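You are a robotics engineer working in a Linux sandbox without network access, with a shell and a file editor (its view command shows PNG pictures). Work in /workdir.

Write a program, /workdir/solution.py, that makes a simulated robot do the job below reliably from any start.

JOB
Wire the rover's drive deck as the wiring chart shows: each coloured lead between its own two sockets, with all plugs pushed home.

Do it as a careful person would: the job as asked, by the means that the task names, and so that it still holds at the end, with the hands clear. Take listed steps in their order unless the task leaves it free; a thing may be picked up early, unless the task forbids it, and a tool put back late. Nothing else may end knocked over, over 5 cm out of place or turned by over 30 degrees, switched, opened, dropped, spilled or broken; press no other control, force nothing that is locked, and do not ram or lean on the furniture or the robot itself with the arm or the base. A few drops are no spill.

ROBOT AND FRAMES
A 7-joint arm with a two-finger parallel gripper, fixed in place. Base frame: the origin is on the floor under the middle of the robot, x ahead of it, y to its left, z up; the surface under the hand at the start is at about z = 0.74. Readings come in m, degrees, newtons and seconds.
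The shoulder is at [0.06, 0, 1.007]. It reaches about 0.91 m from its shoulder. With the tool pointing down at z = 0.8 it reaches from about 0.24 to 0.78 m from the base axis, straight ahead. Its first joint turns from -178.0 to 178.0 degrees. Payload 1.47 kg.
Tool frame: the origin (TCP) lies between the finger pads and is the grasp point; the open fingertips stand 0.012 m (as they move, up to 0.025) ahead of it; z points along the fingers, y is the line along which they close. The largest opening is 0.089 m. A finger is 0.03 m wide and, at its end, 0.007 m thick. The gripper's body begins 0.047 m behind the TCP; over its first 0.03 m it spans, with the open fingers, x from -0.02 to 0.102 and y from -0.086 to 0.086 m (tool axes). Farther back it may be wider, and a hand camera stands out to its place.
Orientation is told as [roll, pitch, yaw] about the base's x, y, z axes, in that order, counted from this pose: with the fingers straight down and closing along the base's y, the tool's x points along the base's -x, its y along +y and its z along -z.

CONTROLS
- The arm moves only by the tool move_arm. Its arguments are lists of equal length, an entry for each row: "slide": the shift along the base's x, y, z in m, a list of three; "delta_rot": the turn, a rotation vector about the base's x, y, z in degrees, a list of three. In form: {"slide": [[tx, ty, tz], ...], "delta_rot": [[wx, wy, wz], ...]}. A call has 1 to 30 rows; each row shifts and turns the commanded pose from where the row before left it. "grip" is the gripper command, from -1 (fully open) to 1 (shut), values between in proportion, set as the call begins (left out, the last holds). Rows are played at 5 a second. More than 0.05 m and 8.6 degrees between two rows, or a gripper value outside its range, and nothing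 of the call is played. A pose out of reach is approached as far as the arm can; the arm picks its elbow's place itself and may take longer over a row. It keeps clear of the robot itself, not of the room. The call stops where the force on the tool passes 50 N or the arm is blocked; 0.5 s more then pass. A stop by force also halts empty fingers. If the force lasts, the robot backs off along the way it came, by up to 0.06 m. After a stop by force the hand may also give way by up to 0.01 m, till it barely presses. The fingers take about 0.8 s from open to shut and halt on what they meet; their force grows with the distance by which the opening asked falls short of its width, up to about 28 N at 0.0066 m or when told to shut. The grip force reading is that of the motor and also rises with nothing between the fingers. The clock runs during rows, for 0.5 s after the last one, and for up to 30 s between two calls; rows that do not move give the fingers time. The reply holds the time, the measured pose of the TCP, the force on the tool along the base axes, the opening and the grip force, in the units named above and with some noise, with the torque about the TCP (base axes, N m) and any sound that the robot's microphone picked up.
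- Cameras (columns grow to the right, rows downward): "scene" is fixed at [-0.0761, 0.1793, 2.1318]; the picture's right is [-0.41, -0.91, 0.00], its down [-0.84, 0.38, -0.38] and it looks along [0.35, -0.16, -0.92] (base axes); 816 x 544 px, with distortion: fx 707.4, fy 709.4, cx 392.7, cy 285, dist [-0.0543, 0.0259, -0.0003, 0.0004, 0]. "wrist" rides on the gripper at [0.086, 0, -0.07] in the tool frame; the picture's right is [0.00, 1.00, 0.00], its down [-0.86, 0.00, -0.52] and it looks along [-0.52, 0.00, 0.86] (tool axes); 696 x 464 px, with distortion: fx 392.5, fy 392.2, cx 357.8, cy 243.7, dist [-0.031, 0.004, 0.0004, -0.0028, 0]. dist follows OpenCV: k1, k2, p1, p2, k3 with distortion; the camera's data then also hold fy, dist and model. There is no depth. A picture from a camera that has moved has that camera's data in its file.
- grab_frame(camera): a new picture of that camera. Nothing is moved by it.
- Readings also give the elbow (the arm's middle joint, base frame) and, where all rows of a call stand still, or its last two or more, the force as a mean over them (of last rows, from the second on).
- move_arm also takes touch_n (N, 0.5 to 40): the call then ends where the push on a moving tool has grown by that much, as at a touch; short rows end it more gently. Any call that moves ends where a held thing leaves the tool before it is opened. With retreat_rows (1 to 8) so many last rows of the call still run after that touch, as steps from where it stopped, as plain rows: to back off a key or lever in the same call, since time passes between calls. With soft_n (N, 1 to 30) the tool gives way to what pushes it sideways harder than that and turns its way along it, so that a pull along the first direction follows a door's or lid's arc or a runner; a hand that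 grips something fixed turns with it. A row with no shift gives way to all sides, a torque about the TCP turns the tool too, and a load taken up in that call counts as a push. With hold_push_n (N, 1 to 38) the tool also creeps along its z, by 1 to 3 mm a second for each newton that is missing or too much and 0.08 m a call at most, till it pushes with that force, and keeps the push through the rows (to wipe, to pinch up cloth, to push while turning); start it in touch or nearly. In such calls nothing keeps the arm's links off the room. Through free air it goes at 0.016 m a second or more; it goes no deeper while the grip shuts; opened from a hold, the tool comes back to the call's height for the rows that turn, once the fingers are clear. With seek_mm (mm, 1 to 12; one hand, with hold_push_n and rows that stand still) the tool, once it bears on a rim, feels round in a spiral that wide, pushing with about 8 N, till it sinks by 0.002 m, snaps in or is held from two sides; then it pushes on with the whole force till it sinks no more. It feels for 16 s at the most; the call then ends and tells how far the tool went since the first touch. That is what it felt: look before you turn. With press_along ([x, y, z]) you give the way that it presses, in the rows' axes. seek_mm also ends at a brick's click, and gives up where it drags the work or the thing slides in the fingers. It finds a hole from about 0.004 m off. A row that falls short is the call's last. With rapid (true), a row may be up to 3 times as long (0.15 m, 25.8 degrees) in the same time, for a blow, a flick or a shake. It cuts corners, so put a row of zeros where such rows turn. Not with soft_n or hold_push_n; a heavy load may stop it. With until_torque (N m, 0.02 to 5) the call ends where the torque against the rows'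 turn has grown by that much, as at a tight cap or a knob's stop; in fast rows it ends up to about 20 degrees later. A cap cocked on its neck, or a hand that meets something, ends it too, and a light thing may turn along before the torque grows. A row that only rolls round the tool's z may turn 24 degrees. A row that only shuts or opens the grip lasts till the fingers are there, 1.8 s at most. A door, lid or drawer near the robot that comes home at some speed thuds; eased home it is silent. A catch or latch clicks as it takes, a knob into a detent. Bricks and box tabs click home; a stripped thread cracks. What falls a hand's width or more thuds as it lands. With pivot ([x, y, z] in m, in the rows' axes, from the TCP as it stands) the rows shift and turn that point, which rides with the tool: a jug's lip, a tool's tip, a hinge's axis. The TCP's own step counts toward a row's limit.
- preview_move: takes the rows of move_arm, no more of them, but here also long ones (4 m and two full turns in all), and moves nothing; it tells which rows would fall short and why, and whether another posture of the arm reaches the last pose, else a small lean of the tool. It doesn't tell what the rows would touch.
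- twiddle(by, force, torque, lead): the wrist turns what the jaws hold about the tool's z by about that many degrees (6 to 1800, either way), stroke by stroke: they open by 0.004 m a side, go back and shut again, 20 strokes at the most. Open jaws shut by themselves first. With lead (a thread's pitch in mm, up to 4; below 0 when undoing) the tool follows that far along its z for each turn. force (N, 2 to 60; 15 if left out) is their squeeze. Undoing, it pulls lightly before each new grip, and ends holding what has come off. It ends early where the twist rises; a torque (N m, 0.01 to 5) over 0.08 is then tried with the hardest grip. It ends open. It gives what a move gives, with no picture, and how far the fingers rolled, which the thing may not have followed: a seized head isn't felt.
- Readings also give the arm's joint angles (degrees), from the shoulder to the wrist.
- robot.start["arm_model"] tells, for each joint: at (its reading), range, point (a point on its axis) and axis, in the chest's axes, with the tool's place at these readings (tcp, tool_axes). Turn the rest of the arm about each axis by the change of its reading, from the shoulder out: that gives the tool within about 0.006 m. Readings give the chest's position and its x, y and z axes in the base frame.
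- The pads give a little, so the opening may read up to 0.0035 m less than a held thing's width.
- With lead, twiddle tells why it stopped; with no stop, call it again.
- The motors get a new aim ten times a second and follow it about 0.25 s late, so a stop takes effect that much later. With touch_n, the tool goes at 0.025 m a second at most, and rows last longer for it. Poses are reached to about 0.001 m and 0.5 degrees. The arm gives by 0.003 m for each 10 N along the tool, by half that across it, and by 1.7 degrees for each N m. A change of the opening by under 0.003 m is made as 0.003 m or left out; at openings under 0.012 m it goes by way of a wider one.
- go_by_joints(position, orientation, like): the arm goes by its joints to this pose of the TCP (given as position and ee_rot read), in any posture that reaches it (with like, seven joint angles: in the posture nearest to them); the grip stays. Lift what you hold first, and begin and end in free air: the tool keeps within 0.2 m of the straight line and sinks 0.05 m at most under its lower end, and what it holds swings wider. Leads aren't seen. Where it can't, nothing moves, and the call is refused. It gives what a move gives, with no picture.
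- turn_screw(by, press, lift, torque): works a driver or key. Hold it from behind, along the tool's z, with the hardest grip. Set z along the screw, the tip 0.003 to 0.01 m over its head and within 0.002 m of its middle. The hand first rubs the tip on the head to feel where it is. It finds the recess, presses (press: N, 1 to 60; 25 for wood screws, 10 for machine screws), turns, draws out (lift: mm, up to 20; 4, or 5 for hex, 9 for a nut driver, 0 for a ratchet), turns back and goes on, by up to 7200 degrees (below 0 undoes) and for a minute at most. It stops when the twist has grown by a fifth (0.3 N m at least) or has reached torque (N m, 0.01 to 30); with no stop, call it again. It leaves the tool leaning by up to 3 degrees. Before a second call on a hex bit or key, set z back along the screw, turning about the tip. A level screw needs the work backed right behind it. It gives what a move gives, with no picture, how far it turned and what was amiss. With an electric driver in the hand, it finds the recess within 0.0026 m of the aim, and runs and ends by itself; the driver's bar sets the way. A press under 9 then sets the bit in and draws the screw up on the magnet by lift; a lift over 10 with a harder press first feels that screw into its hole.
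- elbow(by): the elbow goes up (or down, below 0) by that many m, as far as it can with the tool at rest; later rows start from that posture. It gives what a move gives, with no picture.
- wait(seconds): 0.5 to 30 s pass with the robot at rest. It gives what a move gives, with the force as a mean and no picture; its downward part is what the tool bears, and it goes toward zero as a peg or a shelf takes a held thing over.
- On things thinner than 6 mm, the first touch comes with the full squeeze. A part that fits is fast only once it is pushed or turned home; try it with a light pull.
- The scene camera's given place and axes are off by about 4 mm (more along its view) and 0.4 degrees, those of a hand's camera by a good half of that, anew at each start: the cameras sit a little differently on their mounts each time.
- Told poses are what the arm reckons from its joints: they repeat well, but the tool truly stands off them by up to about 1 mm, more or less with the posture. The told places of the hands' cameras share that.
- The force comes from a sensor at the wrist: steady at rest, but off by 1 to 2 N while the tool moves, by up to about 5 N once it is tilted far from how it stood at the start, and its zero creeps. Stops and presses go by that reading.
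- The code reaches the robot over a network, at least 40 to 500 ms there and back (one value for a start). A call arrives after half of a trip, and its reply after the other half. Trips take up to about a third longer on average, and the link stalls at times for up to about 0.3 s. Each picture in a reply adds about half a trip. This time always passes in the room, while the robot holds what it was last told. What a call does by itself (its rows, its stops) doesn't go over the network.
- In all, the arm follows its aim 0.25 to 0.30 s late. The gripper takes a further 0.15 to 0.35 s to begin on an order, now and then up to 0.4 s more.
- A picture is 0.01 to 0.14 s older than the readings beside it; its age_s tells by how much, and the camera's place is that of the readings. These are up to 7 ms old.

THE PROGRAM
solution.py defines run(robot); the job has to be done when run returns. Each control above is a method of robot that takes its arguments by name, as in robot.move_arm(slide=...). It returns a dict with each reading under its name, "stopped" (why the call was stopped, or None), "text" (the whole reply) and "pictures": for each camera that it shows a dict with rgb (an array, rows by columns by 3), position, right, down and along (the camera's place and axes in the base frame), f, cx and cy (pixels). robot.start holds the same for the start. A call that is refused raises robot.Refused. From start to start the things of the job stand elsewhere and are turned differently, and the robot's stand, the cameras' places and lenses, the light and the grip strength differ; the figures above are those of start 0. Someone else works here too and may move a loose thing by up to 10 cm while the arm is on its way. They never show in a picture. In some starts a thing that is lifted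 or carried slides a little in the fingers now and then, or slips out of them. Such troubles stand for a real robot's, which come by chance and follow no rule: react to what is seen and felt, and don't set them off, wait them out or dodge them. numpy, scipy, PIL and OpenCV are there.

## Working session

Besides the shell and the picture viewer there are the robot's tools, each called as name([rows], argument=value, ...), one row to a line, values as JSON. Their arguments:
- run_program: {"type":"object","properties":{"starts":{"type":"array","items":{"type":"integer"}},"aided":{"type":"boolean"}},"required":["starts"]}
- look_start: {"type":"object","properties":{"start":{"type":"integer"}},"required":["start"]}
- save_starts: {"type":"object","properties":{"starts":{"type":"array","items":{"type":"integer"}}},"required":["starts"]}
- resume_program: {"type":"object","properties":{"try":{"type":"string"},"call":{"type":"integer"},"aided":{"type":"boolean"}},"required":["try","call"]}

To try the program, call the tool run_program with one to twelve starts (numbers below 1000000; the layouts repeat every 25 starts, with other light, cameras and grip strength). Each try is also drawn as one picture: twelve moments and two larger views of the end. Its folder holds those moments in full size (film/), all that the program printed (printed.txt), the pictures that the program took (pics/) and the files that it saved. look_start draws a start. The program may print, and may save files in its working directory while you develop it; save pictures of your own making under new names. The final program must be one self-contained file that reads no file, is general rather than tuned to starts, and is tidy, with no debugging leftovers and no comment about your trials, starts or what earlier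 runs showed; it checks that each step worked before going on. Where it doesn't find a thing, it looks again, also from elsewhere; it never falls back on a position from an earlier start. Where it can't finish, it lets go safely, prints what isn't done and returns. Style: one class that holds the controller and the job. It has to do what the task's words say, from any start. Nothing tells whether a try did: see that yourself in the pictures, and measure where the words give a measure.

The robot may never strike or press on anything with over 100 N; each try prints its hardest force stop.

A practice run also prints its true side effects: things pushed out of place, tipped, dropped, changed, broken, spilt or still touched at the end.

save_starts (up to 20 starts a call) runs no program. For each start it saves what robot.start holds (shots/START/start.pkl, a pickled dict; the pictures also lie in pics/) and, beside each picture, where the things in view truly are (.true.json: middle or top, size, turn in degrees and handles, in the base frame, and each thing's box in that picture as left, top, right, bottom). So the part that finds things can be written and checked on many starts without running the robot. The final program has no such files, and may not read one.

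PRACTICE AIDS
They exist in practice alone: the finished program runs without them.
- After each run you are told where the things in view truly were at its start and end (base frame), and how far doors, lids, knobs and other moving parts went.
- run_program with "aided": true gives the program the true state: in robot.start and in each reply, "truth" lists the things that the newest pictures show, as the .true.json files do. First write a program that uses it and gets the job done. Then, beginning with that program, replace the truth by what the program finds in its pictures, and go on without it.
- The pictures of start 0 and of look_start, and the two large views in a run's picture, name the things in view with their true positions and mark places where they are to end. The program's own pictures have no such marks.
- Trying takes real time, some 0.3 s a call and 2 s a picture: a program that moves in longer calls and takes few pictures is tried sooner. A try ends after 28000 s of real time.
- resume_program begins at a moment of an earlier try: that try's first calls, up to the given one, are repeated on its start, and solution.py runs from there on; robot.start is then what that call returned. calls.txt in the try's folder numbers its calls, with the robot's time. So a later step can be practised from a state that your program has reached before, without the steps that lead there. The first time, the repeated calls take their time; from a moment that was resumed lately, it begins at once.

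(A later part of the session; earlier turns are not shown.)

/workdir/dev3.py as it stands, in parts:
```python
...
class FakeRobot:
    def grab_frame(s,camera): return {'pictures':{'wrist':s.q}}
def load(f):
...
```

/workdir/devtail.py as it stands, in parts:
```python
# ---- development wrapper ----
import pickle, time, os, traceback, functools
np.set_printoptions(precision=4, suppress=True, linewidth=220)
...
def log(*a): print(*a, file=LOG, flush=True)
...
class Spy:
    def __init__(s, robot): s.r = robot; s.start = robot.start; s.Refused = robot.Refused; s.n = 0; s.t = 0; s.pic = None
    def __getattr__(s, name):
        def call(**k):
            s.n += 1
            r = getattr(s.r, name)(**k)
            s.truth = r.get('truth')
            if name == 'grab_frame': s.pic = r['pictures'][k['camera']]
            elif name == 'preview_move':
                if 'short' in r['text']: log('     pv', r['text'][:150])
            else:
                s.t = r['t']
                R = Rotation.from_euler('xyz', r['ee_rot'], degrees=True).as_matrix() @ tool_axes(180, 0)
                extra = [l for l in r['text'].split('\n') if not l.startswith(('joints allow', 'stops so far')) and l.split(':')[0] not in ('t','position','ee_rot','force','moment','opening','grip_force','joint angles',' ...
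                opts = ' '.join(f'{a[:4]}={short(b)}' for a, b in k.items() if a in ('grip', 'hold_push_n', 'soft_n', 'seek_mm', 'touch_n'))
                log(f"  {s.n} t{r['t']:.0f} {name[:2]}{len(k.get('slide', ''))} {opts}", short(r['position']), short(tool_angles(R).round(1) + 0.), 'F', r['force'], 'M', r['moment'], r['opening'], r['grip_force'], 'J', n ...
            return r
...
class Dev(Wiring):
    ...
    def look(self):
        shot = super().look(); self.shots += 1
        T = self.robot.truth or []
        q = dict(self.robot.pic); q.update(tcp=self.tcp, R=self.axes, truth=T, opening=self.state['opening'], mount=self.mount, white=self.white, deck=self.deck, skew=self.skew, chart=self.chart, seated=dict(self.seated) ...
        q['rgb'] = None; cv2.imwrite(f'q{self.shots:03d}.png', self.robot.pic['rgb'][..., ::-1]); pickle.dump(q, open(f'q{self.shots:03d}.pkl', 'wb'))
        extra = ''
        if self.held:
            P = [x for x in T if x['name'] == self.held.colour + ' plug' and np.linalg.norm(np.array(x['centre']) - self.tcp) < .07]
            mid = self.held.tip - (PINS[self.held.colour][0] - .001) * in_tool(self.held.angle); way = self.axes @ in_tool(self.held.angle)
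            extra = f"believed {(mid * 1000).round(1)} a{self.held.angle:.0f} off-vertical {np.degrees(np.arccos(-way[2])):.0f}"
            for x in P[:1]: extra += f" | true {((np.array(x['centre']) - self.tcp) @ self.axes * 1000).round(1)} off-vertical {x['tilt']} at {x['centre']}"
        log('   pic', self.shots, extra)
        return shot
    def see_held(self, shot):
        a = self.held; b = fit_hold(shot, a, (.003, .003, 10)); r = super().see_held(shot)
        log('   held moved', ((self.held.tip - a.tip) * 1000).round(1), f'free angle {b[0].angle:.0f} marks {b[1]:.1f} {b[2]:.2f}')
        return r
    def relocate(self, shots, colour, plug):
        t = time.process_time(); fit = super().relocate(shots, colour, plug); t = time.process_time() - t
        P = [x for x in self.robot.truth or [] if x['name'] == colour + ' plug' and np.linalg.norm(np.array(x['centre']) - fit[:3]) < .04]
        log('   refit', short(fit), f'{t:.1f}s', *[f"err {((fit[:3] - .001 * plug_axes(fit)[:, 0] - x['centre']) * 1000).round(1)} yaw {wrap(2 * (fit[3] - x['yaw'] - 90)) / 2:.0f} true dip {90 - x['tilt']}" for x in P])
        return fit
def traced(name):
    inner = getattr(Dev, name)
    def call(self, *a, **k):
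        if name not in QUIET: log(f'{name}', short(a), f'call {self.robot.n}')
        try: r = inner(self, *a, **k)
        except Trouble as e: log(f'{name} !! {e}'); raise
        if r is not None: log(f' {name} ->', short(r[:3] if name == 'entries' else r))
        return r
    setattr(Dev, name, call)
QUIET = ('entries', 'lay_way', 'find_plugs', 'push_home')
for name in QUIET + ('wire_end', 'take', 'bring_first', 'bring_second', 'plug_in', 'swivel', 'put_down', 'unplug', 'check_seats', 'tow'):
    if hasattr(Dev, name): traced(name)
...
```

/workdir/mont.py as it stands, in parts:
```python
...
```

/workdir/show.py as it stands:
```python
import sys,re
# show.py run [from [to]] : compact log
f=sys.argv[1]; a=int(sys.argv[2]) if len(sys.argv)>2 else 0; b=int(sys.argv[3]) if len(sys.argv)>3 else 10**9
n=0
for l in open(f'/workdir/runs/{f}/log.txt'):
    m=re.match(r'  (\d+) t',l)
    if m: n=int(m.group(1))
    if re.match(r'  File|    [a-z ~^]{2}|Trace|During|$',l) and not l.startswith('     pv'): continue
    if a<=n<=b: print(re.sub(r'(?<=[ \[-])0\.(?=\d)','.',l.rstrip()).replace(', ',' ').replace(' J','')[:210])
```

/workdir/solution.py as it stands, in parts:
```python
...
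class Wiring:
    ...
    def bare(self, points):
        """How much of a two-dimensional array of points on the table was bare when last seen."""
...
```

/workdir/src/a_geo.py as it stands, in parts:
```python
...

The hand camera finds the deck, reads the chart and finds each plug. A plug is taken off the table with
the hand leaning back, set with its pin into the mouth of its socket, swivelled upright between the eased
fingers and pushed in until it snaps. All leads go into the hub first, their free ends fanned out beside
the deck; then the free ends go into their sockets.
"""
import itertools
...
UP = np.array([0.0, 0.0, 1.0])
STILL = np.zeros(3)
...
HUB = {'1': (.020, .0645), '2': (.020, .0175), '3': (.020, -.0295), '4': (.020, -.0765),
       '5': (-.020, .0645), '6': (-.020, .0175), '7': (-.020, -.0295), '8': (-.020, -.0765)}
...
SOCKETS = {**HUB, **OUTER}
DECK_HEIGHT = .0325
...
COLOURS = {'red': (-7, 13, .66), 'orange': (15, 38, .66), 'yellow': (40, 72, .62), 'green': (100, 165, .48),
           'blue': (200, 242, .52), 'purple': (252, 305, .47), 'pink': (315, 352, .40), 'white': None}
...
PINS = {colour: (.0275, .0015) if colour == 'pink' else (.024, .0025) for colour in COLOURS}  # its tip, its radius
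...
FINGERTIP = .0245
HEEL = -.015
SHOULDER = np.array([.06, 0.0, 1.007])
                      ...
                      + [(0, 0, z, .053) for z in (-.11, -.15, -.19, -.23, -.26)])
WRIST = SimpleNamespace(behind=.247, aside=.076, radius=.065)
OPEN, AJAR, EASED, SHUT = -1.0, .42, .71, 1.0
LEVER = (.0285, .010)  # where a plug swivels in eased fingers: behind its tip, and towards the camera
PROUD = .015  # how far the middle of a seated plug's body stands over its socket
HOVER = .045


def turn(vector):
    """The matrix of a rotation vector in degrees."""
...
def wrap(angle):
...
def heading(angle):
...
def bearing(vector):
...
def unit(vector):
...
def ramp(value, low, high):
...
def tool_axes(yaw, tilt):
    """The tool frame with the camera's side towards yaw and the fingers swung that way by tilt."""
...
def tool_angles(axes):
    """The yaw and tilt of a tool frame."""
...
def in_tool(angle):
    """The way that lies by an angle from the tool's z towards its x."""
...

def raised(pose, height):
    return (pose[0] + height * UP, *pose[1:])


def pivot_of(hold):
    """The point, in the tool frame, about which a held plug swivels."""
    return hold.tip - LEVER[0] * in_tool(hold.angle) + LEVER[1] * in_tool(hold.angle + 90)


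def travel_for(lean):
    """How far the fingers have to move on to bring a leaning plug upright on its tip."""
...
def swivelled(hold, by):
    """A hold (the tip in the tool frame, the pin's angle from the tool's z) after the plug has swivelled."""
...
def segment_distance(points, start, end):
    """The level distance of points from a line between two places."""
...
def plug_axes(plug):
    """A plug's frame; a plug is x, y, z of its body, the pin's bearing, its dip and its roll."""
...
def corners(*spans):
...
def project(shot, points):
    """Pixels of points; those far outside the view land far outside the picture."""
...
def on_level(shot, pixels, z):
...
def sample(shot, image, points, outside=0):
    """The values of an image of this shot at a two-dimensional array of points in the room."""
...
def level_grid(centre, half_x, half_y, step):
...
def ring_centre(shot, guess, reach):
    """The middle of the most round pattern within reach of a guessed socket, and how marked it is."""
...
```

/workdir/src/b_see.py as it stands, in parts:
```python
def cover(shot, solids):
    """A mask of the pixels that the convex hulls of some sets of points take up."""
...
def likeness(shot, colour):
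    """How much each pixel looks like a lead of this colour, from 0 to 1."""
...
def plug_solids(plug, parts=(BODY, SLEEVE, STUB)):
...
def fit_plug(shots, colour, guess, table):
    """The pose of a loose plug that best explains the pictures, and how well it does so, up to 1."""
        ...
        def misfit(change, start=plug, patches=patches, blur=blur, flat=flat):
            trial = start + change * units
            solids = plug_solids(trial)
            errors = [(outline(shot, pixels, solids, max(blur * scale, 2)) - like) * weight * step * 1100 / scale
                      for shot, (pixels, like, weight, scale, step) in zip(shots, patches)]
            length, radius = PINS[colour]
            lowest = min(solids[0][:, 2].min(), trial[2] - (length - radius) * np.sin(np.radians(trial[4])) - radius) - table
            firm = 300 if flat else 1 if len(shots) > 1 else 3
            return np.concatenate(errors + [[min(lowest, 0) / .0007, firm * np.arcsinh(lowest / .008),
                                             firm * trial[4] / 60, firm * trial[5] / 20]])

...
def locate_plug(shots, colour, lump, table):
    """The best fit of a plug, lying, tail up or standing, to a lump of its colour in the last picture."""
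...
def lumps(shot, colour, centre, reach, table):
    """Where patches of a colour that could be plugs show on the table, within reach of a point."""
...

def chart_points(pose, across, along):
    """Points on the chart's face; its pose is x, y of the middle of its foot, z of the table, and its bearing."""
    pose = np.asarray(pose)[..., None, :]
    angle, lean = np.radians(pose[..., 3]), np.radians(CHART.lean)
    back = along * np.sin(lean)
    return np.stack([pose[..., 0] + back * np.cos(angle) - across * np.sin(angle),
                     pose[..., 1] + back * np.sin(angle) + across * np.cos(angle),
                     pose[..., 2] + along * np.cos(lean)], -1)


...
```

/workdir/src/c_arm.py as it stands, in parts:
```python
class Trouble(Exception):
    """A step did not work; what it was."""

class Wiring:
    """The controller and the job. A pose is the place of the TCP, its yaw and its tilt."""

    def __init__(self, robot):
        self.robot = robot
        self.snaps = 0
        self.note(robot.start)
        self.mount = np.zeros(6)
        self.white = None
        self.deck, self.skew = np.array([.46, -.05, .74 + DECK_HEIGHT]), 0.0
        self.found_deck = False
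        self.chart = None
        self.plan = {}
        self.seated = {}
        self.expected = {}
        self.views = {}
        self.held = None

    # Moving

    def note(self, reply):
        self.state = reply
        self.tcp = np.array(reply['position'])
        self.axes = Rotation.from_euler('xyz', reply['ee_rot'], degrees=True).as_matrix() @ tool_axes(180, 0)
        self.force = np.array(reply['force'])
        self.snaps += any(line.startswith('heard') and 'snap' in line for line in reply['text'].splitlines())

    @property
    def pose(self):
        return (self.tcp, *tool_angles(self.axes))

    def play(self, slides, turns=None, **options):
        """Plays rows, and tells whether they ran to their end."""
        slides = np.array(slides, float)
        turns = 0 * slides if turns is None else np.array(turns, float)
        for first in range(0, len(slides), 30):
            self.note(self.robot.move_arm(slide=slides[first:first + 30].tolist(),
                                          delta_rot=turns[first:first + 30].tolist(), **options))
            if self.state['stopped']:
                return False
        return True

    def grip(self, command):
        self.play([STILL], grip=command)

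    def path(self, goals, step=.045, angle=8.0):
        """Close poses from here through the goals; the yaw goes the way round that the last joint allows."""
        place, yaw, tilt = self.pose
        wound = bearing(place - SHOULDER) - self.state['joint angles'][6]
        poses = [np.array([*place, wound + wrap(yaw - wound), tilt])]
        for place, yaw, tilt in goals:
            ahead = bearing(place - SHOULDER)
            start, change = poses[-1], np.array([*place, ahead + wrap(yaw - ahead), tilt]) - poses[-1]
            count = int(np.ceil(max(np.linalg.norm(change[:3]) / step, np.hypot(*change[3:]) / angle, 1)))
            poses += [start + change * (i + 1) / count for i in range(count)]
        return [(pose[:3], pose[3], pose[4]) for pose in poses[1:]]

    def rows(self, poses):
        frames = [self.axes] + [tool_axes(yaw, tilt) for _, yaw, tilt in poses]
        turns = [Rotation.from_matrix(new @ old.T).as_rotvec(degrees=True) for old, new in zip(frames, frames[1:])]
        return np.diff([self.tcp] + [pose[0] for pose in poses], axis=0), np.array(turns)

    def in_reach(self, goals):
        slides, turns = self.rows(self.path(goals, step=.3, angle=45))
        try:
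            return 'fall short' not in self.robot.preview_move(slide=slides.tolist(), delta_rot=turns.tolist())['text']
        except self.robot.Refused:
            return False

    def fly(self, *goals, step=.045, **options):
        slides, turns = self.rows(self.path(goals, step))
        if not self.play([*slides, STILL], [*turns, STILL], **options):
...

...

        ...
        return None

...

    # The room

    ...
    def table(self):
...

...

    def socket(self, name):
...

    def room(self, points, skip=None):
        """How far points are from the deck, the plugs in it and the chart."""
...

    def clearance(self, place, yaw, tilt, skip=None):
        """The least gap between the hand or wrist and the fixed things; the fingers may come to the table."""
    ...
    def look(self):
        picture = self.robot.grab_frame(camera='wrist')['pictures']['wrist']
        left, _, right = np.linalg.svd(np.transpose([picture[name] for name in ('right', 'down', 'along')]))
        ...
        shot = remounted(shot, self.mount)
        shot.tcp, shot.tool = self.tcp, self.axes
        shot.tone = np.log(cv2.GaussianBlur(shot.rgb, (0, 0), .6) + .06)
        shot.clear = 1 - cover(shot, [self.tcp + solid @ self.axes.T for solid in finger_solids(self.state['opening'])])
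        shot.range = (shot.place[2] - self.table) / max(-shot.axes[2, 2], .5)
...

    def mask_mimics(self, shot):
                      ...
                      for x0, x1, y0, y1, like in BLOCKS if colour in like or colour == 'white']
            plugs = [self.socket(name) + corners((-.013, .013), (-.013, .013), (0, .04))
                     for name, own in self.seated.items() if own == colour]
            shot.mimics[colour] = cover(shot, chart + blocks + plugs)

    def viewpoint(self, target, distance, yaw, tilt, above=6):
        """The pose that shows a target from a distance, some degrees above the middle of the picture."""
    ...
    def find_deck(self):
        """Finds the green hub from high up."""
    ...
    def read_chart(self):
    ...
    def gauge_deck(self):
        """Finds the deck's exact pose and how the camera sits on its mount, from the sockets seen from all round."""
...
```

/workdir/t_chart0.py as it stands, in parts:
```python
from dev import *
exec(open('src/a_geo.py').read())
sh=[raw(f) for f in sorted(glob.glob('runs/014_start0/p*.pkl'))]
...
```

```bash
cd /workdir && cat runs/019_start0/log.txt | sed -E 's/believed.*\| //' | cut -c1-420 | sed -E 's/^.*chest axes[^|]*\|//' 
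```

```text
[ 0.4143 -0.0339  0.7724]
offset (0, 0)
  1 t149 mo4  [0.4125 -0.0512 0.8169] [-95.5 -28.9] F [0.1, -0.4, -0.4] M [0.06, 0.03, 0.0] 0.0158 28.0 J  
  2 t159 mo3 hold=9 seek=7 [0.4133 -0.0511 0.8095] [-93.2 -31.3] F [0.0, -0.2, 0.0] M [0.03, -0.02, -0.05] 0.0158 27.8 J  the tool went since the first touch: [0.0002, 0.0001, -0.0044] stopped in row 3: it sank and bears again, or is held from two sides; the commanded pose is now the measured one
stopped in row 3: it sank and bears again, or is held from two sides; the commanded pose is now the measured one
   pic 1 true [-5.9 -0.5 25.3] off-vertical 1 at [0.415, -0.033, 0.791]
tip [ 0.5359  1.891  -4.6239]
  4 t161 mo4 hold=2 soft=1 [0.4133 -0.0512 0.8094] [-93.1 -31.4] F [-0.7, 0.3, 2.5] M [0.07, 0.01, -0.02] 0.0158 27.3 J  
  5 t162 mo2  [0.4126 -0.0517 0.8234] [-93.1 -31.4] F [-0.2, 0.0, -0.6] M [0.03, -0.01, -0.02] 0.0158 27.2 J  
offset (0.002, 0)
  6 t163 mo3  [0.4152 -0.0508 0.8181] [-95.5 -29.1] F [-0.2, -0.2, -0.7] M [0.05, 0.0, -0.02] 0.0158 27.4 J  
  7 t176 mo3 hold=9 seek=7 [0.4139 -0.0514 0.8094] [-94.2 -32.1] F [-0.1, 0.1, 0.2] M [-0.02, -0.01, -0.04] 0.0158 27.6 J  the tool went since the first touch: [-0.0015, -0.0004, -0.0053] stopped in row 3: it sank and bears again, or is held from two sides; the commanded pose is now the measured one
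stopped in row 3: it sank and bears again, or is held from two sides; the commanded pose is now the measured one
   pic 2 true [-5.   0.  24.9] off-vertical 1 at [0.415, -0.034, 0.791]
tip [ 0.6366  2.2028 -4.4547]
  9 t178 mo4 hold=2 soft=1 [0.4139 -0.0515 0.8094] [-94.2 -32.2] F [-1.0, 0.5, 3.0] M [0.04, 0.0, -0.04] 0.0158 28.1 J  
  10 t179 mo2  [0.4138 -0.0515 0.8241] [-94.2 -32.1] F [0.0, 0.3, -0.4] M [-0.03, 0.01, -0.02] 0.0158 28.2 J  
offset (0, -0.003)
  11 t180 mo3  [0.4124 -0.0545 0.8175] [-95.7 -28.9] F [0.0, 0.3, -0.1] M [-0.05, 0.02, -0.01] 0.0158 27.8 J  
  12 t190 mo3 hold=9 seek=7 [0.4139 -0.0496 0.8100] [-95.2 -30.3] F [0.1, -0.3, -0.1] M [-0.03, 0.0, -0.03] 0.0158 27.7 J  the tool went since the first touch: [0.0015, 0.0051, -0.0048] stopped in row 3: it sank and bears again, or is held from two sides; the commanded pose is now the measured one
stopped in row 3: it sank and bears again, or is held from two sides; the commanded pose is now the measured one
   pic 3 true [-5.6  0.4 25.3] off-vertical 2 at [0.415, -0.032, 0.791]
tip [ 0.9332  2.6694 -4.4534]
  14 t192 mo4 hold=2 soft=1 [0.4139 -0.0497 0.8099] [-95.2 -30.3] F [-0.7, 0.3, 3.1] M [0.01, 0.03, 0.0] 0.0158 27.7 J  
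  15 t193 mo2  [0.4138 -0.0494 0.8243] [-95.4 -30.0] F [0.0, 0.4, -0.1] M [-0.07, 0.02, -0.02] 0.0158 27.7 J  
offset (-0.003, 0.002)
  16 t194 mo3  [0.4102 -0.0488 0.8178] [-95.5 -29.4] F [-0.1, 0.3, 0.0] M [-0.08, -0.01, -0.02] 0.0158 28.0 J  
  17 t206 mo3 hold=9 seek=7 [0.4132 -0.0513 0.8089] [-94.9 -32.5] F [0.3, 0.2, 0.3] M [-0.02, 0.02, 0.0] 0.0158 27.5 J  the tool went since the first touch: [0.0029, -0.0021, -0.0056] stopped in row 3: it sank and bears again, or is held from two sides; the commanded pose is now the measured one
stopped in row 3: it sank and bears again, or is held from two sides; the commanded pose is now the measured one
   pic 4 true [-5.9 -0.1 25. ] off-vertical 1 at [0.415, -0.033, 0.791]
tip [ 0.8657  2.5189 -4.8168]
  19 t208 mo4 hold=2 soft=1 [0.4132 -0.0514 0.8089] [-94.9 -32.7] F [-0.4, 0.6, 3.0] M [0.04, 0.04, 0.0] 0.0158 28.0 J  
  20 t209 mo2  [0.4130 -0.0523 0.8235] [-95.1 -32.6] F [0.0, 0.1, -0.5] M [0.0, 0.02, -0.01] 0.0158 27.8 J  
offset (0.003, 0.003)
  21 t210 mo3  [0.4159 -0.0474 0.8178] [-95.3 -28.9] F [-0.1, 0.0, -0.1] M [0.0, -0.01, -0.02] 0.0158 28.0 J  
  22 t218 mo3 hold=9 seek=7 [0.4145 -0.0490 0.8107] [-94.7 -29.5] F [-0.1, -0.3, 0.8] M [0.0, -0.01, -0.03] 0.0158 28.1 J  the tool went since the first touch: [-0.0015, -0.0012, -0.0037] stopped in row 3: it sank and bears again, or is held from two sides; the commanded pose is now the measured one
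stopped in row 3: it sank and bears again, or is held from two sides; the commanded pose is now the measured one
   pic 5 true [-5.6 -0.4 24.7] off-vertical 3 at [0.416, -0.032, 0.792]
tip [ 0.9878  2.7238 -4.0014]
  24 t220 mo4 hold=2 soft=1 [0.4146 -0.0490 0.8106] [-94.7 -29.7] F [-0.4, 0.2, 2.9] M [0.04, 0.08, 0.02] 0.0158 27.6 J  
  25 t221 mo2  [0.4148 -0.0491 0.8247] [-94.9 -29.8] F [0.0, 0.2, 0.1] M [-0.06, 0.01, -0.01] 0.0158 28.0 J  
offset (0, 0.0055)
  26 t222 mo3  [0.4123 -0.0450 0.8179] [-95.2 -28.7] F [0.2, 0.0, 0.2] M [-0.03, 0.05, 0.0] 0.0158 28.2 J  
  27 t232 mo3 hold=9 seek=7 [0.4139 -0.0488 0.8103] [-96.5 -29.2] F [0.2, 0.0, 0.3] M [0.01, 0.08, 0.01] 0.0158 27.6 J  the tool went since the first touch: [0.0013, -0.0032, -0.0045] stopped in row 3: it sank and bears again, or is held from two sides; the commanded pose is now the measured one
stopped in row 3: it sank and bears again, or is held from two sides; the commanded pose is now the measured one
   pic 6 true [-5.4 -0.4 25.1] off-vertical 3 at [0.416, -0.032, 0.791]
tip [ 1.0465  2.6538 -4.4962]
  29 t234 mo4 hold=2 soft=1 [0.4139 -0.0489 0.8102] [-96.5 -29.4] F [-0.7, 0.4, 2.9] M [0.02, 0.11, 0.03] 0.0158 27.7 J  
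  30 t235 mo2  [0.4136 -0.0486 0.8246] [-96.6 -29.4] F [0.3, 0.1, -0.1] M [-0.03, 0.06, 0.0] 0.0158 27.8 J  
offset (-0.007, 0)
  31 t236 mo3  [0.4059 -0.0510 0.8169] [-95.4 -28.8] F [0.0, 0.1, 0.0] M [-0.04, 0.02, -0.02] 0.0158 27.6 J  
  32 t254 mo3 hold=9 seek=7 [0.4082 -0.0492 0.8145] [-91.8 -29.2] F [-4.1, 1.8, 9.4] M [0.24, 0.14, 0.03] 0.0158 27.4 J  the tool went since the first touch: [0.0019, 0.0023, -0.0001]
|joint angles: [-41.8, 2.2, 19.8, 144.0, 35.0, 50.8, 43.4]|elbow: [0.117, -0.027, 1.298]|joints allow a turn about the tool's z of: [130.0, -210.0]|the tool went since the first touch: [0.0019, 0.0023, -0.0001]|chest position: [-0.0002, 0.0003, 1.0071]|chest axes: [[1.0, 0.0, 0.0002], [0.0, 1.0, -0.0001], [-0.0002, 0.0001, 1.0]]
   pic 7 true [-6.  -0.4 24.5] off-vertical 3 at [0.409, -0.032, 0.796]
tip [-5.7887  2.3047 -0.2995]
  34 t255 mo4 hold=2 soft=1 [0.4070 -0.0490 0.8148] [-91.8 -28.7] F [-0.9, 0.4, 3.2] M [0.09, 0.01, -0.03] 0.0158 28.1 J  
  35 t256 mo2  [0.4075 -0.0490 0.8288] [-92.0 -28.3] F [0.6, 0.1, -0.9] M [0.03, 0.1, 0.02] 0.0158 28.0 J  
  36 t257 mo3  [0.4144 -0.0497 0.8177] [-95.7 -29.2] F [0.0, -0.1, -0.4] M [0.03, 0.01, -0.02] 0.0158 28.1 J  
  37 t263 mo3 hold=30 seek=7 soft=1 [0.4136 -0.0512 0.8029] [-94.3 -34.7] F [1.4, 0.7, -0.9] M [0.06, 0.03, 0.0] 0.0158 27.8 J  the tool went since the first touch: [-0.0009, -0.0013, -0.0104] heard: snap stopped in row 3: it sank and bears again, or is held from two sides; the commanded pose is now the measured one
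heard: snap|stopped in row 3: it sank and bears again, or is held from two sides; the commanded pose is now the measured one
   pic 8 true [-5.4 -0.1 24.3] off-vertical 0 at [0.415, -0.033, 0.786]
  39 t265 mo4 hold=2 soft=1 [0.4136 -0.0513 0.8029] [-94.3 -34.8] F [-0.3, 0.6, 3.1] M [0.08, 0.08, 0.02] 0.0158 27.7 J  
  40 t266 mo3  [0.4136 -0.0512 0.8029] [-94.4 -34.7] F [0.2, 0.2, 0.5] M [-0.01, 0.05, 0.0] 0.0158 28.3 J  
  41 t267 mo3  [0.4136 -0.0511 0.8029] [-94.4 -34.6] F [0.6, -0.5, -3.6] M [-0.08, 0.05, -0.01] 0.0158 28.2 J  
  42 t268 mo3  [0.4136 -0.0509 0.8031] [-94.4 -34.3] F [0.8, -1.6, -7.8] M [-0.11, 0.06, 0.0] 0.0158 27.6 J  
  43 t270 mo3  [0.4136 -0.0508 0.8032] [-94.4 -34.0] F [0.9, -2.4, -11.7] M [-0.26, 0.08, -0.01] 0.0158 27.7 J  
  44 t271 mo3  [0.4137 -0.0507 0.8033] [-94.5 -34.0] F [-0.5, -3.0, -13.7] M [-0.28, 0.12, 0.02] 0.0158 27.6 J  
  45 t272 mo3  [0.4135 -0.0504 0.8049] [-94.4 -33.9] F [0.8, -3.1, -14.0] M [-0.28, 0.1, 0.03] 0.0158 28.0 J  
  46 t273 mo3  [0.4136 -0.0506 0.8050] [-94.4 -34.1] F [-0.4, -0.2, -14.5] M [-0.17, 0.12, 0.03] 0.0158 27.6 J  
  47 t274 mo3  [0.4137 -0.0505 0.8067] [-94.4 -33.9] F [-0.4, -2.2, -13.9] M [-0.29, 0.11, 0.01] 0.0158 27.6 J  
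  48 t276 mo3  [0.4139 -0.0515 0.8112] [-94.5 -34.5] F [1.2, -0.4, 1.8] M [0.04, 0.01, -0.02] 0.0158 27.2 J  heard: pop
  49 t278 mo3  [0.4135 -0.0515 0.8110] [-94.5 -34.5] F [1.4, -0.5, 2.1] M [0.04, 0.03, -0.01] 0.0158 27.8 J  
  50 t280 mo3  [0.4142 -0.0515 0.8132] [-94.4 -34.5] F [0.4, 0.6, 0.0] M [-0.09, 0.08, 0.02] 0.0158 27.7 J  
  51 t281 mo3  [0.4143 -0.0516 0.8148] [-94.4 -34.5] F [0.3, 0.0, -0.1] M [-0.02, 0.07, 0.0] 0.0158 27.6 J  
  52 t282 mo3  [0.4147 -0.0516 0.8158] [-94.4 -34.5] F [0.7, 0.0, -0.5] M [0.02, 0.11, 0.04] 0.0158 27.7 J  
  53 t283 mo3  [0.4145 -0.0516 0.8167] [-94.4 -34.5] F [0.4, -0.2, -0.4] M [0.04, 0.07, 0.01] 0.0158 28.1 J  
   pic 9 true [-5.9 -0.1 24.3] off-vertical 1 at [0.416, -0.033, 0.8]
```

```bash
cd /workdir && python3 show.py 018_start2 90 119 | grep -v "pv would" | cut -c1-170; python3 show.py 018_start7 331 360 | grep -v "pv would" | cut -c1-170; python3 show.py 018_start2 191 208 | grep -E "refit|find" | cut -c1-170;  python3 mont.py v/a.png 3 600 runs/018_start2/q{029,030,031}.png runs/018_start7/q{085,086,087}.png
```

```text
  90 t117 mo5  [.4091 .1101 .9728] [80.0 30.0] F [.5 1.1 .4] M [-.16 .08 .04] .0259 .0
wire_end [orange] call 90
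take [orange] call 90
  91 t118 go0  [.4355 .1700 1.1695] [90.1 18.0] F [.3 .3 .3] M [-.05 .05 .02] .0259 .0 [24 -16 -8 102 15 88 -74]
   pic 29
 find_plugs -> [[[.4098 .1207 .7537 61.2 -3.5 11.4]] shot]
  95 t123 mo9 grip=0.4200 [.2970 .1650 .9145] [61.0 42.1] F [.0 1.0 .7] M [-.17 .03 -.03] .0259 .0
   pic 30
   refit [.4098 .1216 .7618 59.8 47.5 -26.5] .7s
  98 t125 mo5 grip=0.4200 [.4262 .1483 .8518] [60.3 12.4] F [.2 .4 .1] M [-.05 .03 .01] .0259 .0
   pic 31
   refit [.4111 .1209 .7586 58.2 49.9 -27.2] .4s
  101 t128 mo5  [.4112 .1229 .7842] [58.2 10.3] F [.1 .0 .4] M [.0 .03 .02] .0259 .0
  102 t129 mo1 grip=1.0000 [.4112 .1229 .7842] [58.2 10.3] F [.1 .4 .3] M [-.05 .03 .01] .0211 27.7
  103 t130 mo1 grip=0.4200 [.4112 .1229 .7842] [58.2 10.3] F [.2 .2 .4] M [-.03 .04 .02] .0259 .0
  104 t131 mo3  [.4293 .1505 .8465] [58.2 9.7] F [-.2 .3 .0] M [-.02 -.03 .01] .0259 .1
take !! the fingers did not close on the plug
wire_end !! the fingers did not close on the plug
wire_end [orange] call 104
take [orange] call 104
  105 t133 mo5  [.4295 .1502 .9934] [58.2 9.8] F [.3 .6 .2] M [-.08 .06 .01] .0259 .2
  106 t135 go0  [.4356 .1704 1.1701] [90.0 17.8] F [.2 -.2 .2] M [.01 .03 .03] .0259 .1 [23 -16 -7 102 15 88 -74]
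   pic 32
 find_plugs -> [[[.4084 .1214 .7554 51.7 1.2443 17.0]] shot]
  110 t139 mo9 grip=0.4200 [.3049 .1842 .9156] [51.5 42.2] F [.2 .8 .8] M [-.15 .08 -.01] .0259 .0
   pic 33
   refit [.4081 .1217 .7590 49.4 43.8 50.3] .4s
  113 t142 mo5 grip=0.4200 [.4252 .1404 .8507] [49.6 16.2] F [.1 .5 .1] M [-.08 .02 .01] .0259 .1
   pic 34
   refit [.4087 .1213 .7576 47.4 46.0 48.6] .5s
  116 t144 mo5  [.4078 .1218 .7842] [47.3 14.0] F [-.1 .4 .3] M [-.06 .01 .01] .0259 .1
  117 t145 mo1 grip=1.0000 [.4079 .1217 .7843] [47.3 14.0] F [-.1 .2 .6] M [-.04 .01 .01] .0224 27.7
  118 t147 mo1 grip=0.4200 [.4079 .1217 .7843] [47.3 14.0] F [.3 .6 .2] M [-.08 .05 .02] .0264 .1
  119 t148 mo3  [.4286 .1419 .8476] [47.4 14.0] F [.4 .3 .1] M [-.04 .07 .02] .0264 .0
take !! the fingers did not close on the plug
wire_end !! the fingers did not close on the plug
wire_end [yellow] call 119
take [yellow] call 119
  331 t493 mo5  [.5810 .2068 .9729] [85.0 29.8] F [-.4 .1 -.6] M [.03 -.05 -.04] .0259 .1
wire_end [red] call 331
take [red] call 331
  332 t494 go0  [.5841 .2201 1.1699] [89.9 18.0] F [.0 .4 -.5] M [-.04 -.01 .0] .0259 .0 [2 19 19 64 11 92 -70]
   pic 85
 find_plugs -> [[[.5739 .1927 .7522 46.4 -2.3 13.4]] shot]
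  336 t498 mo10 grip=0.4200 [.4772 .2646 .9117] [46.6 42.0] F [-1.0 .1 .4] M [-.02 -.1 -.11] .0259 .0
   pic 86
   refit [.5739 .1941 .7587 43.3 42.6 37.9] .4s err [-1.6  .6  2.4] yaw -43 true dip 46
  339 t501 mo5 grip=0.4200 [.5910 .2100 .8515] [43.0 17.4] F [.2 .0 .1] M [.01 .01 -.01] .0259 .0
   pic 87
   refit [.5748 .1937 .7565 41.0 44.5 34.4] .5s err [-.7  .3  .2] yaw -45 true dip 46
  342 t504 mo5  [.5740 .1932 .7825] [41.4 15.5] F [.2 -.2 .2] M [.02 .03 .0] .0259 .1
  343 t506 mo1 grip=1.0000 [.5742 .1932 .7828] [41.4 15.5] F [.1 .0 .3] M [.01 .01 -.01] .0227 28.1
  344 t508 mo1 grip=0.4200 [.5742 .1932 .7828] [41.4 15.5] F [.2 .0 .2] M [-.01 .01 .0] .0252 .0
  345 t509 mo3  [.5950 .2104 .8474] [40.9 15.4] F [.4 .0 .4] M [.0 .06 .0] .0252 .1
take !! the fingers did not close on the plug
wire_end !! the fingers did not close on the plug
wire_end [red] call 345
take [red] call 345
  346 t511 mo5  [.5947 .2111 .9925] [40.9 15.5] F [-.2 -.3 .1] M [.04 -.04 .0] .0252 .0
  347 t513 go0  [.5850 .2189 1.1693] [89.7 17.9] F [.0 -.2 -.4] M [.03 -.02 -.02] .0252 .1 [1 18 20 64 11 92 -69]
   pic 88
 find_plugs -> [[[.5739 .1932 .7521 46.2 -1.2712 13.2]] shot]
  351 t517 mo10 grip=0.4200 [.4761 .2652 .9121] [46.6 42.1] F [-.9 -.4 .7] M [.0 -.07 -.07] .0252 .1
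   pic 89
   refit [.5737 .1944 .7589 42.9 43.3 37.4] .4s err [-1.8 -.1  2.6] yaw -43 true dip 46
  354 t520 mo5 grip=0.4200 [.5918 .2114 .8509] [42.9 16.6] F [-.3 .2 .2] M [-.03 -.04 -.02] .0252 .0
   pic 90
   refit [.5746 .1939 .7568 40.9 44.9 33.4] .5s err [-1.  -.5  .5] yaw -45 true dip 46
  357 t523 mo5  [.5737 .1937 .7837] [40.8 15.3] F [.0 -.1 .3] M [.01 .0 -.01] .0252 .1
  358 t524 mo1 grip=1.0000 [.5735 .1937 .7835] [40.8 15.3] F [.1 -.1 .5] M [.0 .02 -.01] .0224 27.1
  359 t526 mo1 grip=0.4200 [.5735 .1938 .7835] [40.8 15.3] F [.2 .0 .4] M [-.01 .04 -.01] .0259 .0
  360 t527 mo3  [.5951 .2110 .8474] [40.9 14.9] F [.0 -.2 .3] M [.02 -.01 -.01] .0259 .0
take !! the fingers did not close on the plug
wire_end !! the fingers did not close on the plug
wire_end [green] call 360
take [green] call 360
 find_plugs -> [[[.4489 .1085 .7521 62.7 -18.0 9.1]] shot]
   refit [.4485 .1108 .7624 50.3 54.0 -39.2] .7s err [-.9  .3  3.2] yaw -33 true dip 60
   refit [.4496 .1104 .7591 53.7 53.0 -32.3] .6s err [ .3 -.1 -.1] yaw -29 true dip 60
   refit [.4496 .1104 .7597 52.6 53.4 -37.9] .4s err [ .2 -0.   .5] yaw -30 true dip 60
   refit [.4494 .1104 .7595 54.3 52.9 -32.6] .5s err [ 0.  -.1  .3] yaw -29 true dip 60
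   refit [.4495 .1105 .7597 52.8 53.5 -36.9] .4s err [.2 0.  .5] yaw -30 true dip 60
```

View /workdir/v/a.png

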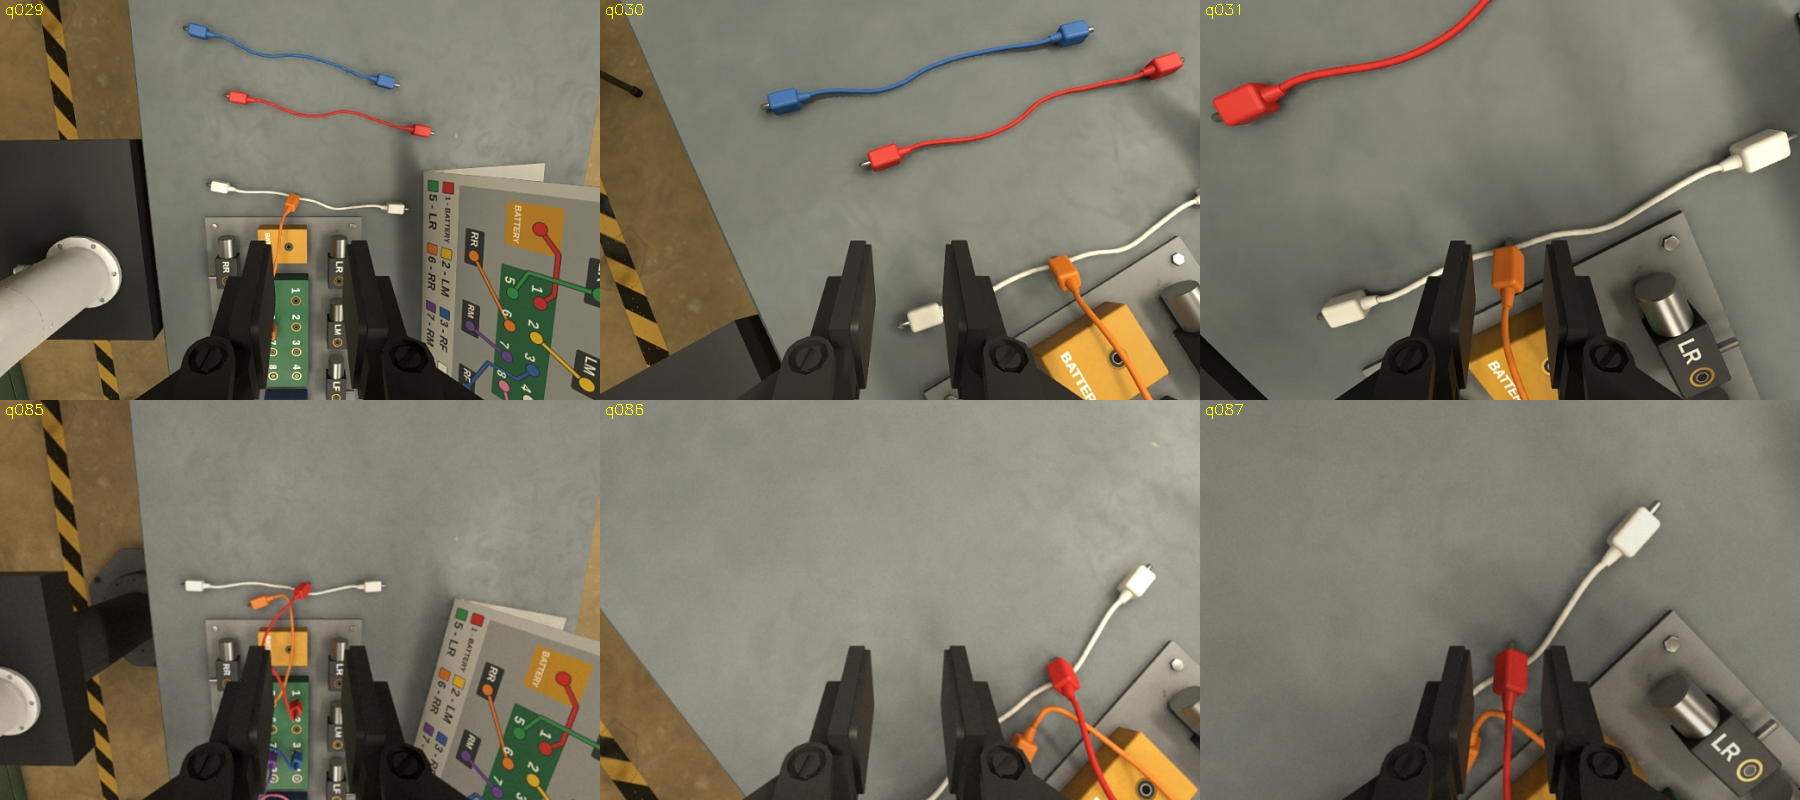

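```bash
cd /workdir && mkdir -p old && cp -r src old/src_018 && mv src/b_zhand.py old/ && python3 - <<'E'
import re
p='src/a_geo.py'; s=open(p).read()
s=s.replace('''The hand camera finds the deck, reads the chart and finds each plug. A plug is taken off the table with
the hand leaning back, set with its pin into the mouth of its socket, swivelled upright between the eased
fingers and pushed in until it snaps. All leads go into the hub first, their free ends fanned out beside
the deck; then the free ends go into their sockets.
''','''The hand camera finds the deck, reads the chart and finds each plug. Lead by lead, one plug is taken off the
table with the hand leaning back and trailed to the hub, so that the other is left lying beside the deck; that
one then goes to its own socket. A plug's pin is felt into the socket and pushed until it snaps. Where the
hand has no room to bring the pin upright, the plug is swivelled in the socket between the eased fingers.
''')
s=s.replace('''WRIST = SimpleNamespace(behind=.247, aside=.076, radius=.065)
OPEN, AJAR, EASED, SHUT = -1.0, .42, .71, 1.0
''','''WRIST = SimpleNamespace(behind=.247, aside=.076, radius=.065, nearest=.21, farthest=.635, swing=168)
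WIDEST, AJAR = .0889, .026
''')
s=s.replace('''HOVER = .045
''','''HOVER, OVER_LEADS = .045, .125  # heights over the deck
SPAN = .22  # how far from its socket a lead's free end comes to lie
''')
s=s.replace('''def pivot_of(hold):''','''def at_height(pose, z):
    return (np.array([*pose[0][:2], z]), *pose[1:])


def spare_reach(place, yaw, tilt):
    """How far a pose lies within what the arm and its last joint can reach; below zero outside it."""
    way = tool_axes(yaw, tilt)[:, 2]
    back = place - WRIST.behind * way - SHOULDER
    wrist = back - WRIST.aside * unit(back - (back @ way) * way)
    return min(WRIST.farthest - np.linalg.norm(wrist), np.linalg.norm(back[:2]) - WRIST.nearest,
               (WRIST.swing + 1 - abs(wrap(yaw - bearing(place - SHOULDER)))) / 100)


def drawn_in(place, yaw, tilt):
    """A pose shifted to or from the robot as far as it takes to be well within reach."""
    out = heading(bearing(place - SHOULDER))
    shifts = sorted(np.arange(-.3, .15, .01), key=abs)
    return place + out * next((s for s in shifts if spare_reach(place + s * out, yaw, tilt) > .009), 0), yaw, tilt


def pivot_of(hold):''')
open(p,'w').write(s)

p='src/b_see.py'; s=open(p).read()
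s=s.replace('''            firm = 300 if flat else 1 if len(shots) > 1 else 3
            return np.concatenate(errors + [[min(lowest, 0) / .0007, firm * np.arcsinh(lowest / .008),
                                             firm * trial[4] / 60, firm * trial[5] / 20]])''','''            firm = 300 if flat else 1 if len(shots) > 1 else 3
            afloat = firm * np.arcsinh(lowest / .008) if len(shots) > 1 else lowest / .0003
            return np.concatenate(errors + [[min(lowest, 0) / .0007, afloat, firm * trial[4] / 60, firm * trial[5] / 20]])''')
open(p,'w').write(s)

p='src/c_arm.py'; s=open(p).read()
a=s.index('class Wiring:'); b=s.index('    # The room')
s=s[:a]+'''class Wiring:
    """The controller and the job. A pose is the place of the TCP, its yaw and its tilt."""

    def __init__(self, robot):
        self.robot = robot
        self.heard = {'snap': 0, 'pop': 0}
        self.note(robot.start)
        self.mount = np.zeros(6)
        self.white = None
        self.deck, self.skew = np.array([.46, -.05, .74 + DECK_HEIGHT]), 0.0
        self.found_deck = False
        self.chart = None
        self.plan = {}
        self.seated = {}
        self.seats = {}
        self.expected = {}
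        self.views = {}
        self.tried = {name: [] for name in SOCKETS}
        self.held = None

    # Moving

    def listen(self, reply):
        for sound in self.heard:
            self.heard[sound] += any(line.startswith('heard') and sound in line for line in reply['text'].splitlines())
        return reply

    def note(self, reply):
        self.state = self.listen(reply)
        self.tcp = np.array(reply['position'])
        self.axes = Rotation.from_euler('xyz', reply['ee_rot'], degrees=True).as_matrix() @ tool_axes(180, 0)
        self.force = np.array(reply['force'])

    @property
    def pose(self):
        return (self.tcp, *tool_angles(self.axes))

    def play(self, slides, turns=None, **options):
        """Plays rows, and tells whether they ran to their end."""
        slides = np.array(slides, float)
        turns = 0 * slides if turns is None else np.array(turns, float)
        for first in range(0, len(slides), 30):
            self.note(self.robot.move_arm(slide=slides[first:first + 30].tolist(),
                                          delta_rot=turns[first:first + 30].tolist(), **options))
            if self.held and self.state['opening'] < .011:
                self.held = None
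                raise Trouble('the plug slipped out of the fingers')
            if self.state['stopped']:
                return False
        return True

    def spread(self, opening):
        self.play([STILL], grip=grip_for(opening))

    def path(self, goals, step=.045, angle=8.0):
        """Close poses from here through the goals; the yaw goes the way round that the last joint allows."""
        place, yaw, tilt = self.pose
        wound = bearing(place - SHOULDER) - self.state['joint angles'][6]
        if abs(wrap(yaw - bearing(place - SHOULDER))) < 150:
            wound = bearing(place - SHOULDER)
        poses = [np.array([*place, wound + wrap(yaw - wound), tilt])]
        for place, yaw, tilt in goals:
            ahead = bearing(place - SHOULDER)
            start, last = poses[-1], poses[-1][3] + wrap(yaw - poses[-1][3])
            change = np.array([*place, last if abs(last - ahead) < 185 else ahead + wrap(yaw - ahead), tilt]) - start
            count = int(np.ceil(max(np.linalg.norm(change[:3]) / step, np.hypot(*change[3:]) / angle, 1)))
            poses += [start + change * (i + 1) / count for i in range(count)]
        return [(pose[:3], pose[3], pose[4]) for pose in poses[1:]]

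    def rows(self, poses):
        frames = [self.axes] + [tool_axes(yaw, tilt) for _, yaw, tilt in poses]
        turns = [Rotation.from_matrix(new @ old.T).as_rotvec(degrees=True) for old, new in zip(frames, frames[1:])]
        return np.diff([self.tcp] + [pose[0] for pose in poses], axis=0), np.array(turns)

    def passable(self, goals, skip=None):
        """Whether the arm can take the hand through some poses, without its meeting anything fixed."""
        if any(spare_reach(*pose) < 0 for pose in goals):
            return False
        if any(self.clearance(*pose, skip) < 0 for pose in self.path(goals, .06, 15)[1:]):
            return False
        ways = (self.path(goals, .15 * coarse, 20 * coarse) for coarse in (1, 1.5, 2, 4))
        slides, turns = self.rows(next(poses for poses in ways if len(poses) <= 30))
        try:
            return 'fall short' not in self.listen(self.robot.preview_move(slide=slides.tolist(), delta_rot=turns.tolist()))['text']
        except self.robot.Refused:
            return False

    def move(self, *goals, step=.045, **options):
        """Goes through some poses, and tells how far it ended from the last."""
        slides, turns = self.rows(self.path(goals, step))
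        self.play([*slides, STILL], [*turns, STILL], **options)
        return np.linalg.norm(self.tcp - goals[-1][0])

    def fly(self, *goals, **options):
        if self.move(*goals, **options) > .012:
            raise Trouble('the hand did not get where it was going')

    def rise(self):
        """Takes the hand straight up, and then as near the robot as it takes to get high over everything."""
        place, yaw, tilt = self.pose
        if place[2] < self.deck[2] + .2:
            self.move(drawn_in(*at_height(self.pose, max(place[2], self.deck[2] + .14))),
                      drawn_in(*at_height((place, yaw, np.clip(tilt, -15, 30)), self.deck[2] + .24)))

    def route(self, goal, *then, skip=None):
        """A clear way over the deck and its leads to a pose, such that the poses after it are in reach, or None."""
        place, yaw, tilt = self.pose
        most = 20 if abs(self.path([goal])[-1][1] - self.path([self.pose])[0][1]) > 60 else 90
        for height in self.deck[2] + np.array([.18, .25, .32]):
            goals = [drawn_in(*at_height((place, yaw, min(tilt, most)), max(height, min(place[2], self.deck[2] + .32)))),
                     drawn_in(*at_height((*goal[:2], min(goal[2], most)), max(height, goal[0][2]))), goal]
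            if self.passable(goals + list(then), skip):
                return goals
        return None

    def unwind(self, pose):
        """Takes the empty hand to a high pose, with the arm in its plain posture."""
        place, yaw, tilt = pose
        self.rise()
        ahead = bearing(place - SHOULDER)
        angles = Rotation.from_matrix(tool_axes(yaw, tilt) @ tool_axes(180, 0).T).as_euler('xyz', degrees=True)
        try:
            self.note(self.robot.go_by_joints(position=place.tolist(), orientation=angles.tolist(),
                                              like=[ahead, 0, 0, 105, 0, 75, wrap(ahead - yaw)]))
        except self.robot.Refused:
            self.move(pose)

'''+s[b:]
s=s.replace("picture = self.robot.grab_frame(camera='wrist')['pictures']['wrist']","picture = self.listen(self.robot.grab_frame(camera='wrist'))['pictures']['wrist']")
s=s.replace("        shot.tone = np.log(cv2.GaussianBlur(shot.rgb, (0, 0), .6) + .06)\n","")
s=s.replace("        shot.tcp, shot.tool = self.tcp, self.axes\n","")
s=s.replace('''            plugs = [self.socket(name) + corners((-.013, .013), (-.013, .013), (0, .04))
''','''            plugs = [self.socket(name) + corners((-.013, .013), (-.013, .013), (0, .05))
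''')
open(p,'w').write(s)
p='src/a_geo.py'; s=open(p).read()
s=s.replace('''def raised(pose, height):''','''def grip_for(opening):
    return float(np.clip(1 - 2 * opening / WIDEST, -1, 1))


def raised(pose, height):''')
open(p,'w').write(s)
E
cat > src/d_job.py <<'E'

    def overview(self, side):
        """Looks over the table on the left (1) or right (-1) of the deck."""
        self.unwind(drawn_in(*self.viewpoint(self.deck + (.04, side * .33, -.03), .52, side * 90, 18, above=13)))
        self.views[side] = self.look()
        return self.views[side]

    def side_of(self, point):
        return 1 if point[1] > self.deck[1] else -1

    def anchor(self, colour):
        """The socket in which a lead has one end, or None."""
        return next((name for name, own in self.seated.items() if own == colour), None)

    def plugs_in(self, shot, colour, anywhere=False):
        """The loose plugs of a lead that a picture shows, the plainest first, and how plain they are together."""
        anchor = self.anchor(colour)
        centre, reach = (self.socket(anchor), .29) if anchor else (on_level(shot, (shot.lens[0, 2], 180), self.table), .34)
        fits = [locate_plug([shot], colour, lump, self.table) for lump in lumps(shot, colour, centre, reach, self.table)
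                if bare(shot, level_grid(lump, .04, .04, .004)) > .55 or (anchor or anywhere) and self.room(lump[None])[0] < .03]
        fits = sorted((fit for fit in fits if fit[1] > (.3 if anchor or anywhere else .5)), key=lambda fit: -fit[1])
        pairs = [pair for pair in itertools.combinations(fits, 2) if not anchor and one_lead(shot, colour, pair[0][0], pair[1][0])]
        fits = pairs[0] if pairs else fits[:1]
        return [plug for plug, _ in fits], sum(mark for _, mark in fits)

    def find_plugs(self, colour):
        """The loose plugs of a lead, and the picture that shows them."""
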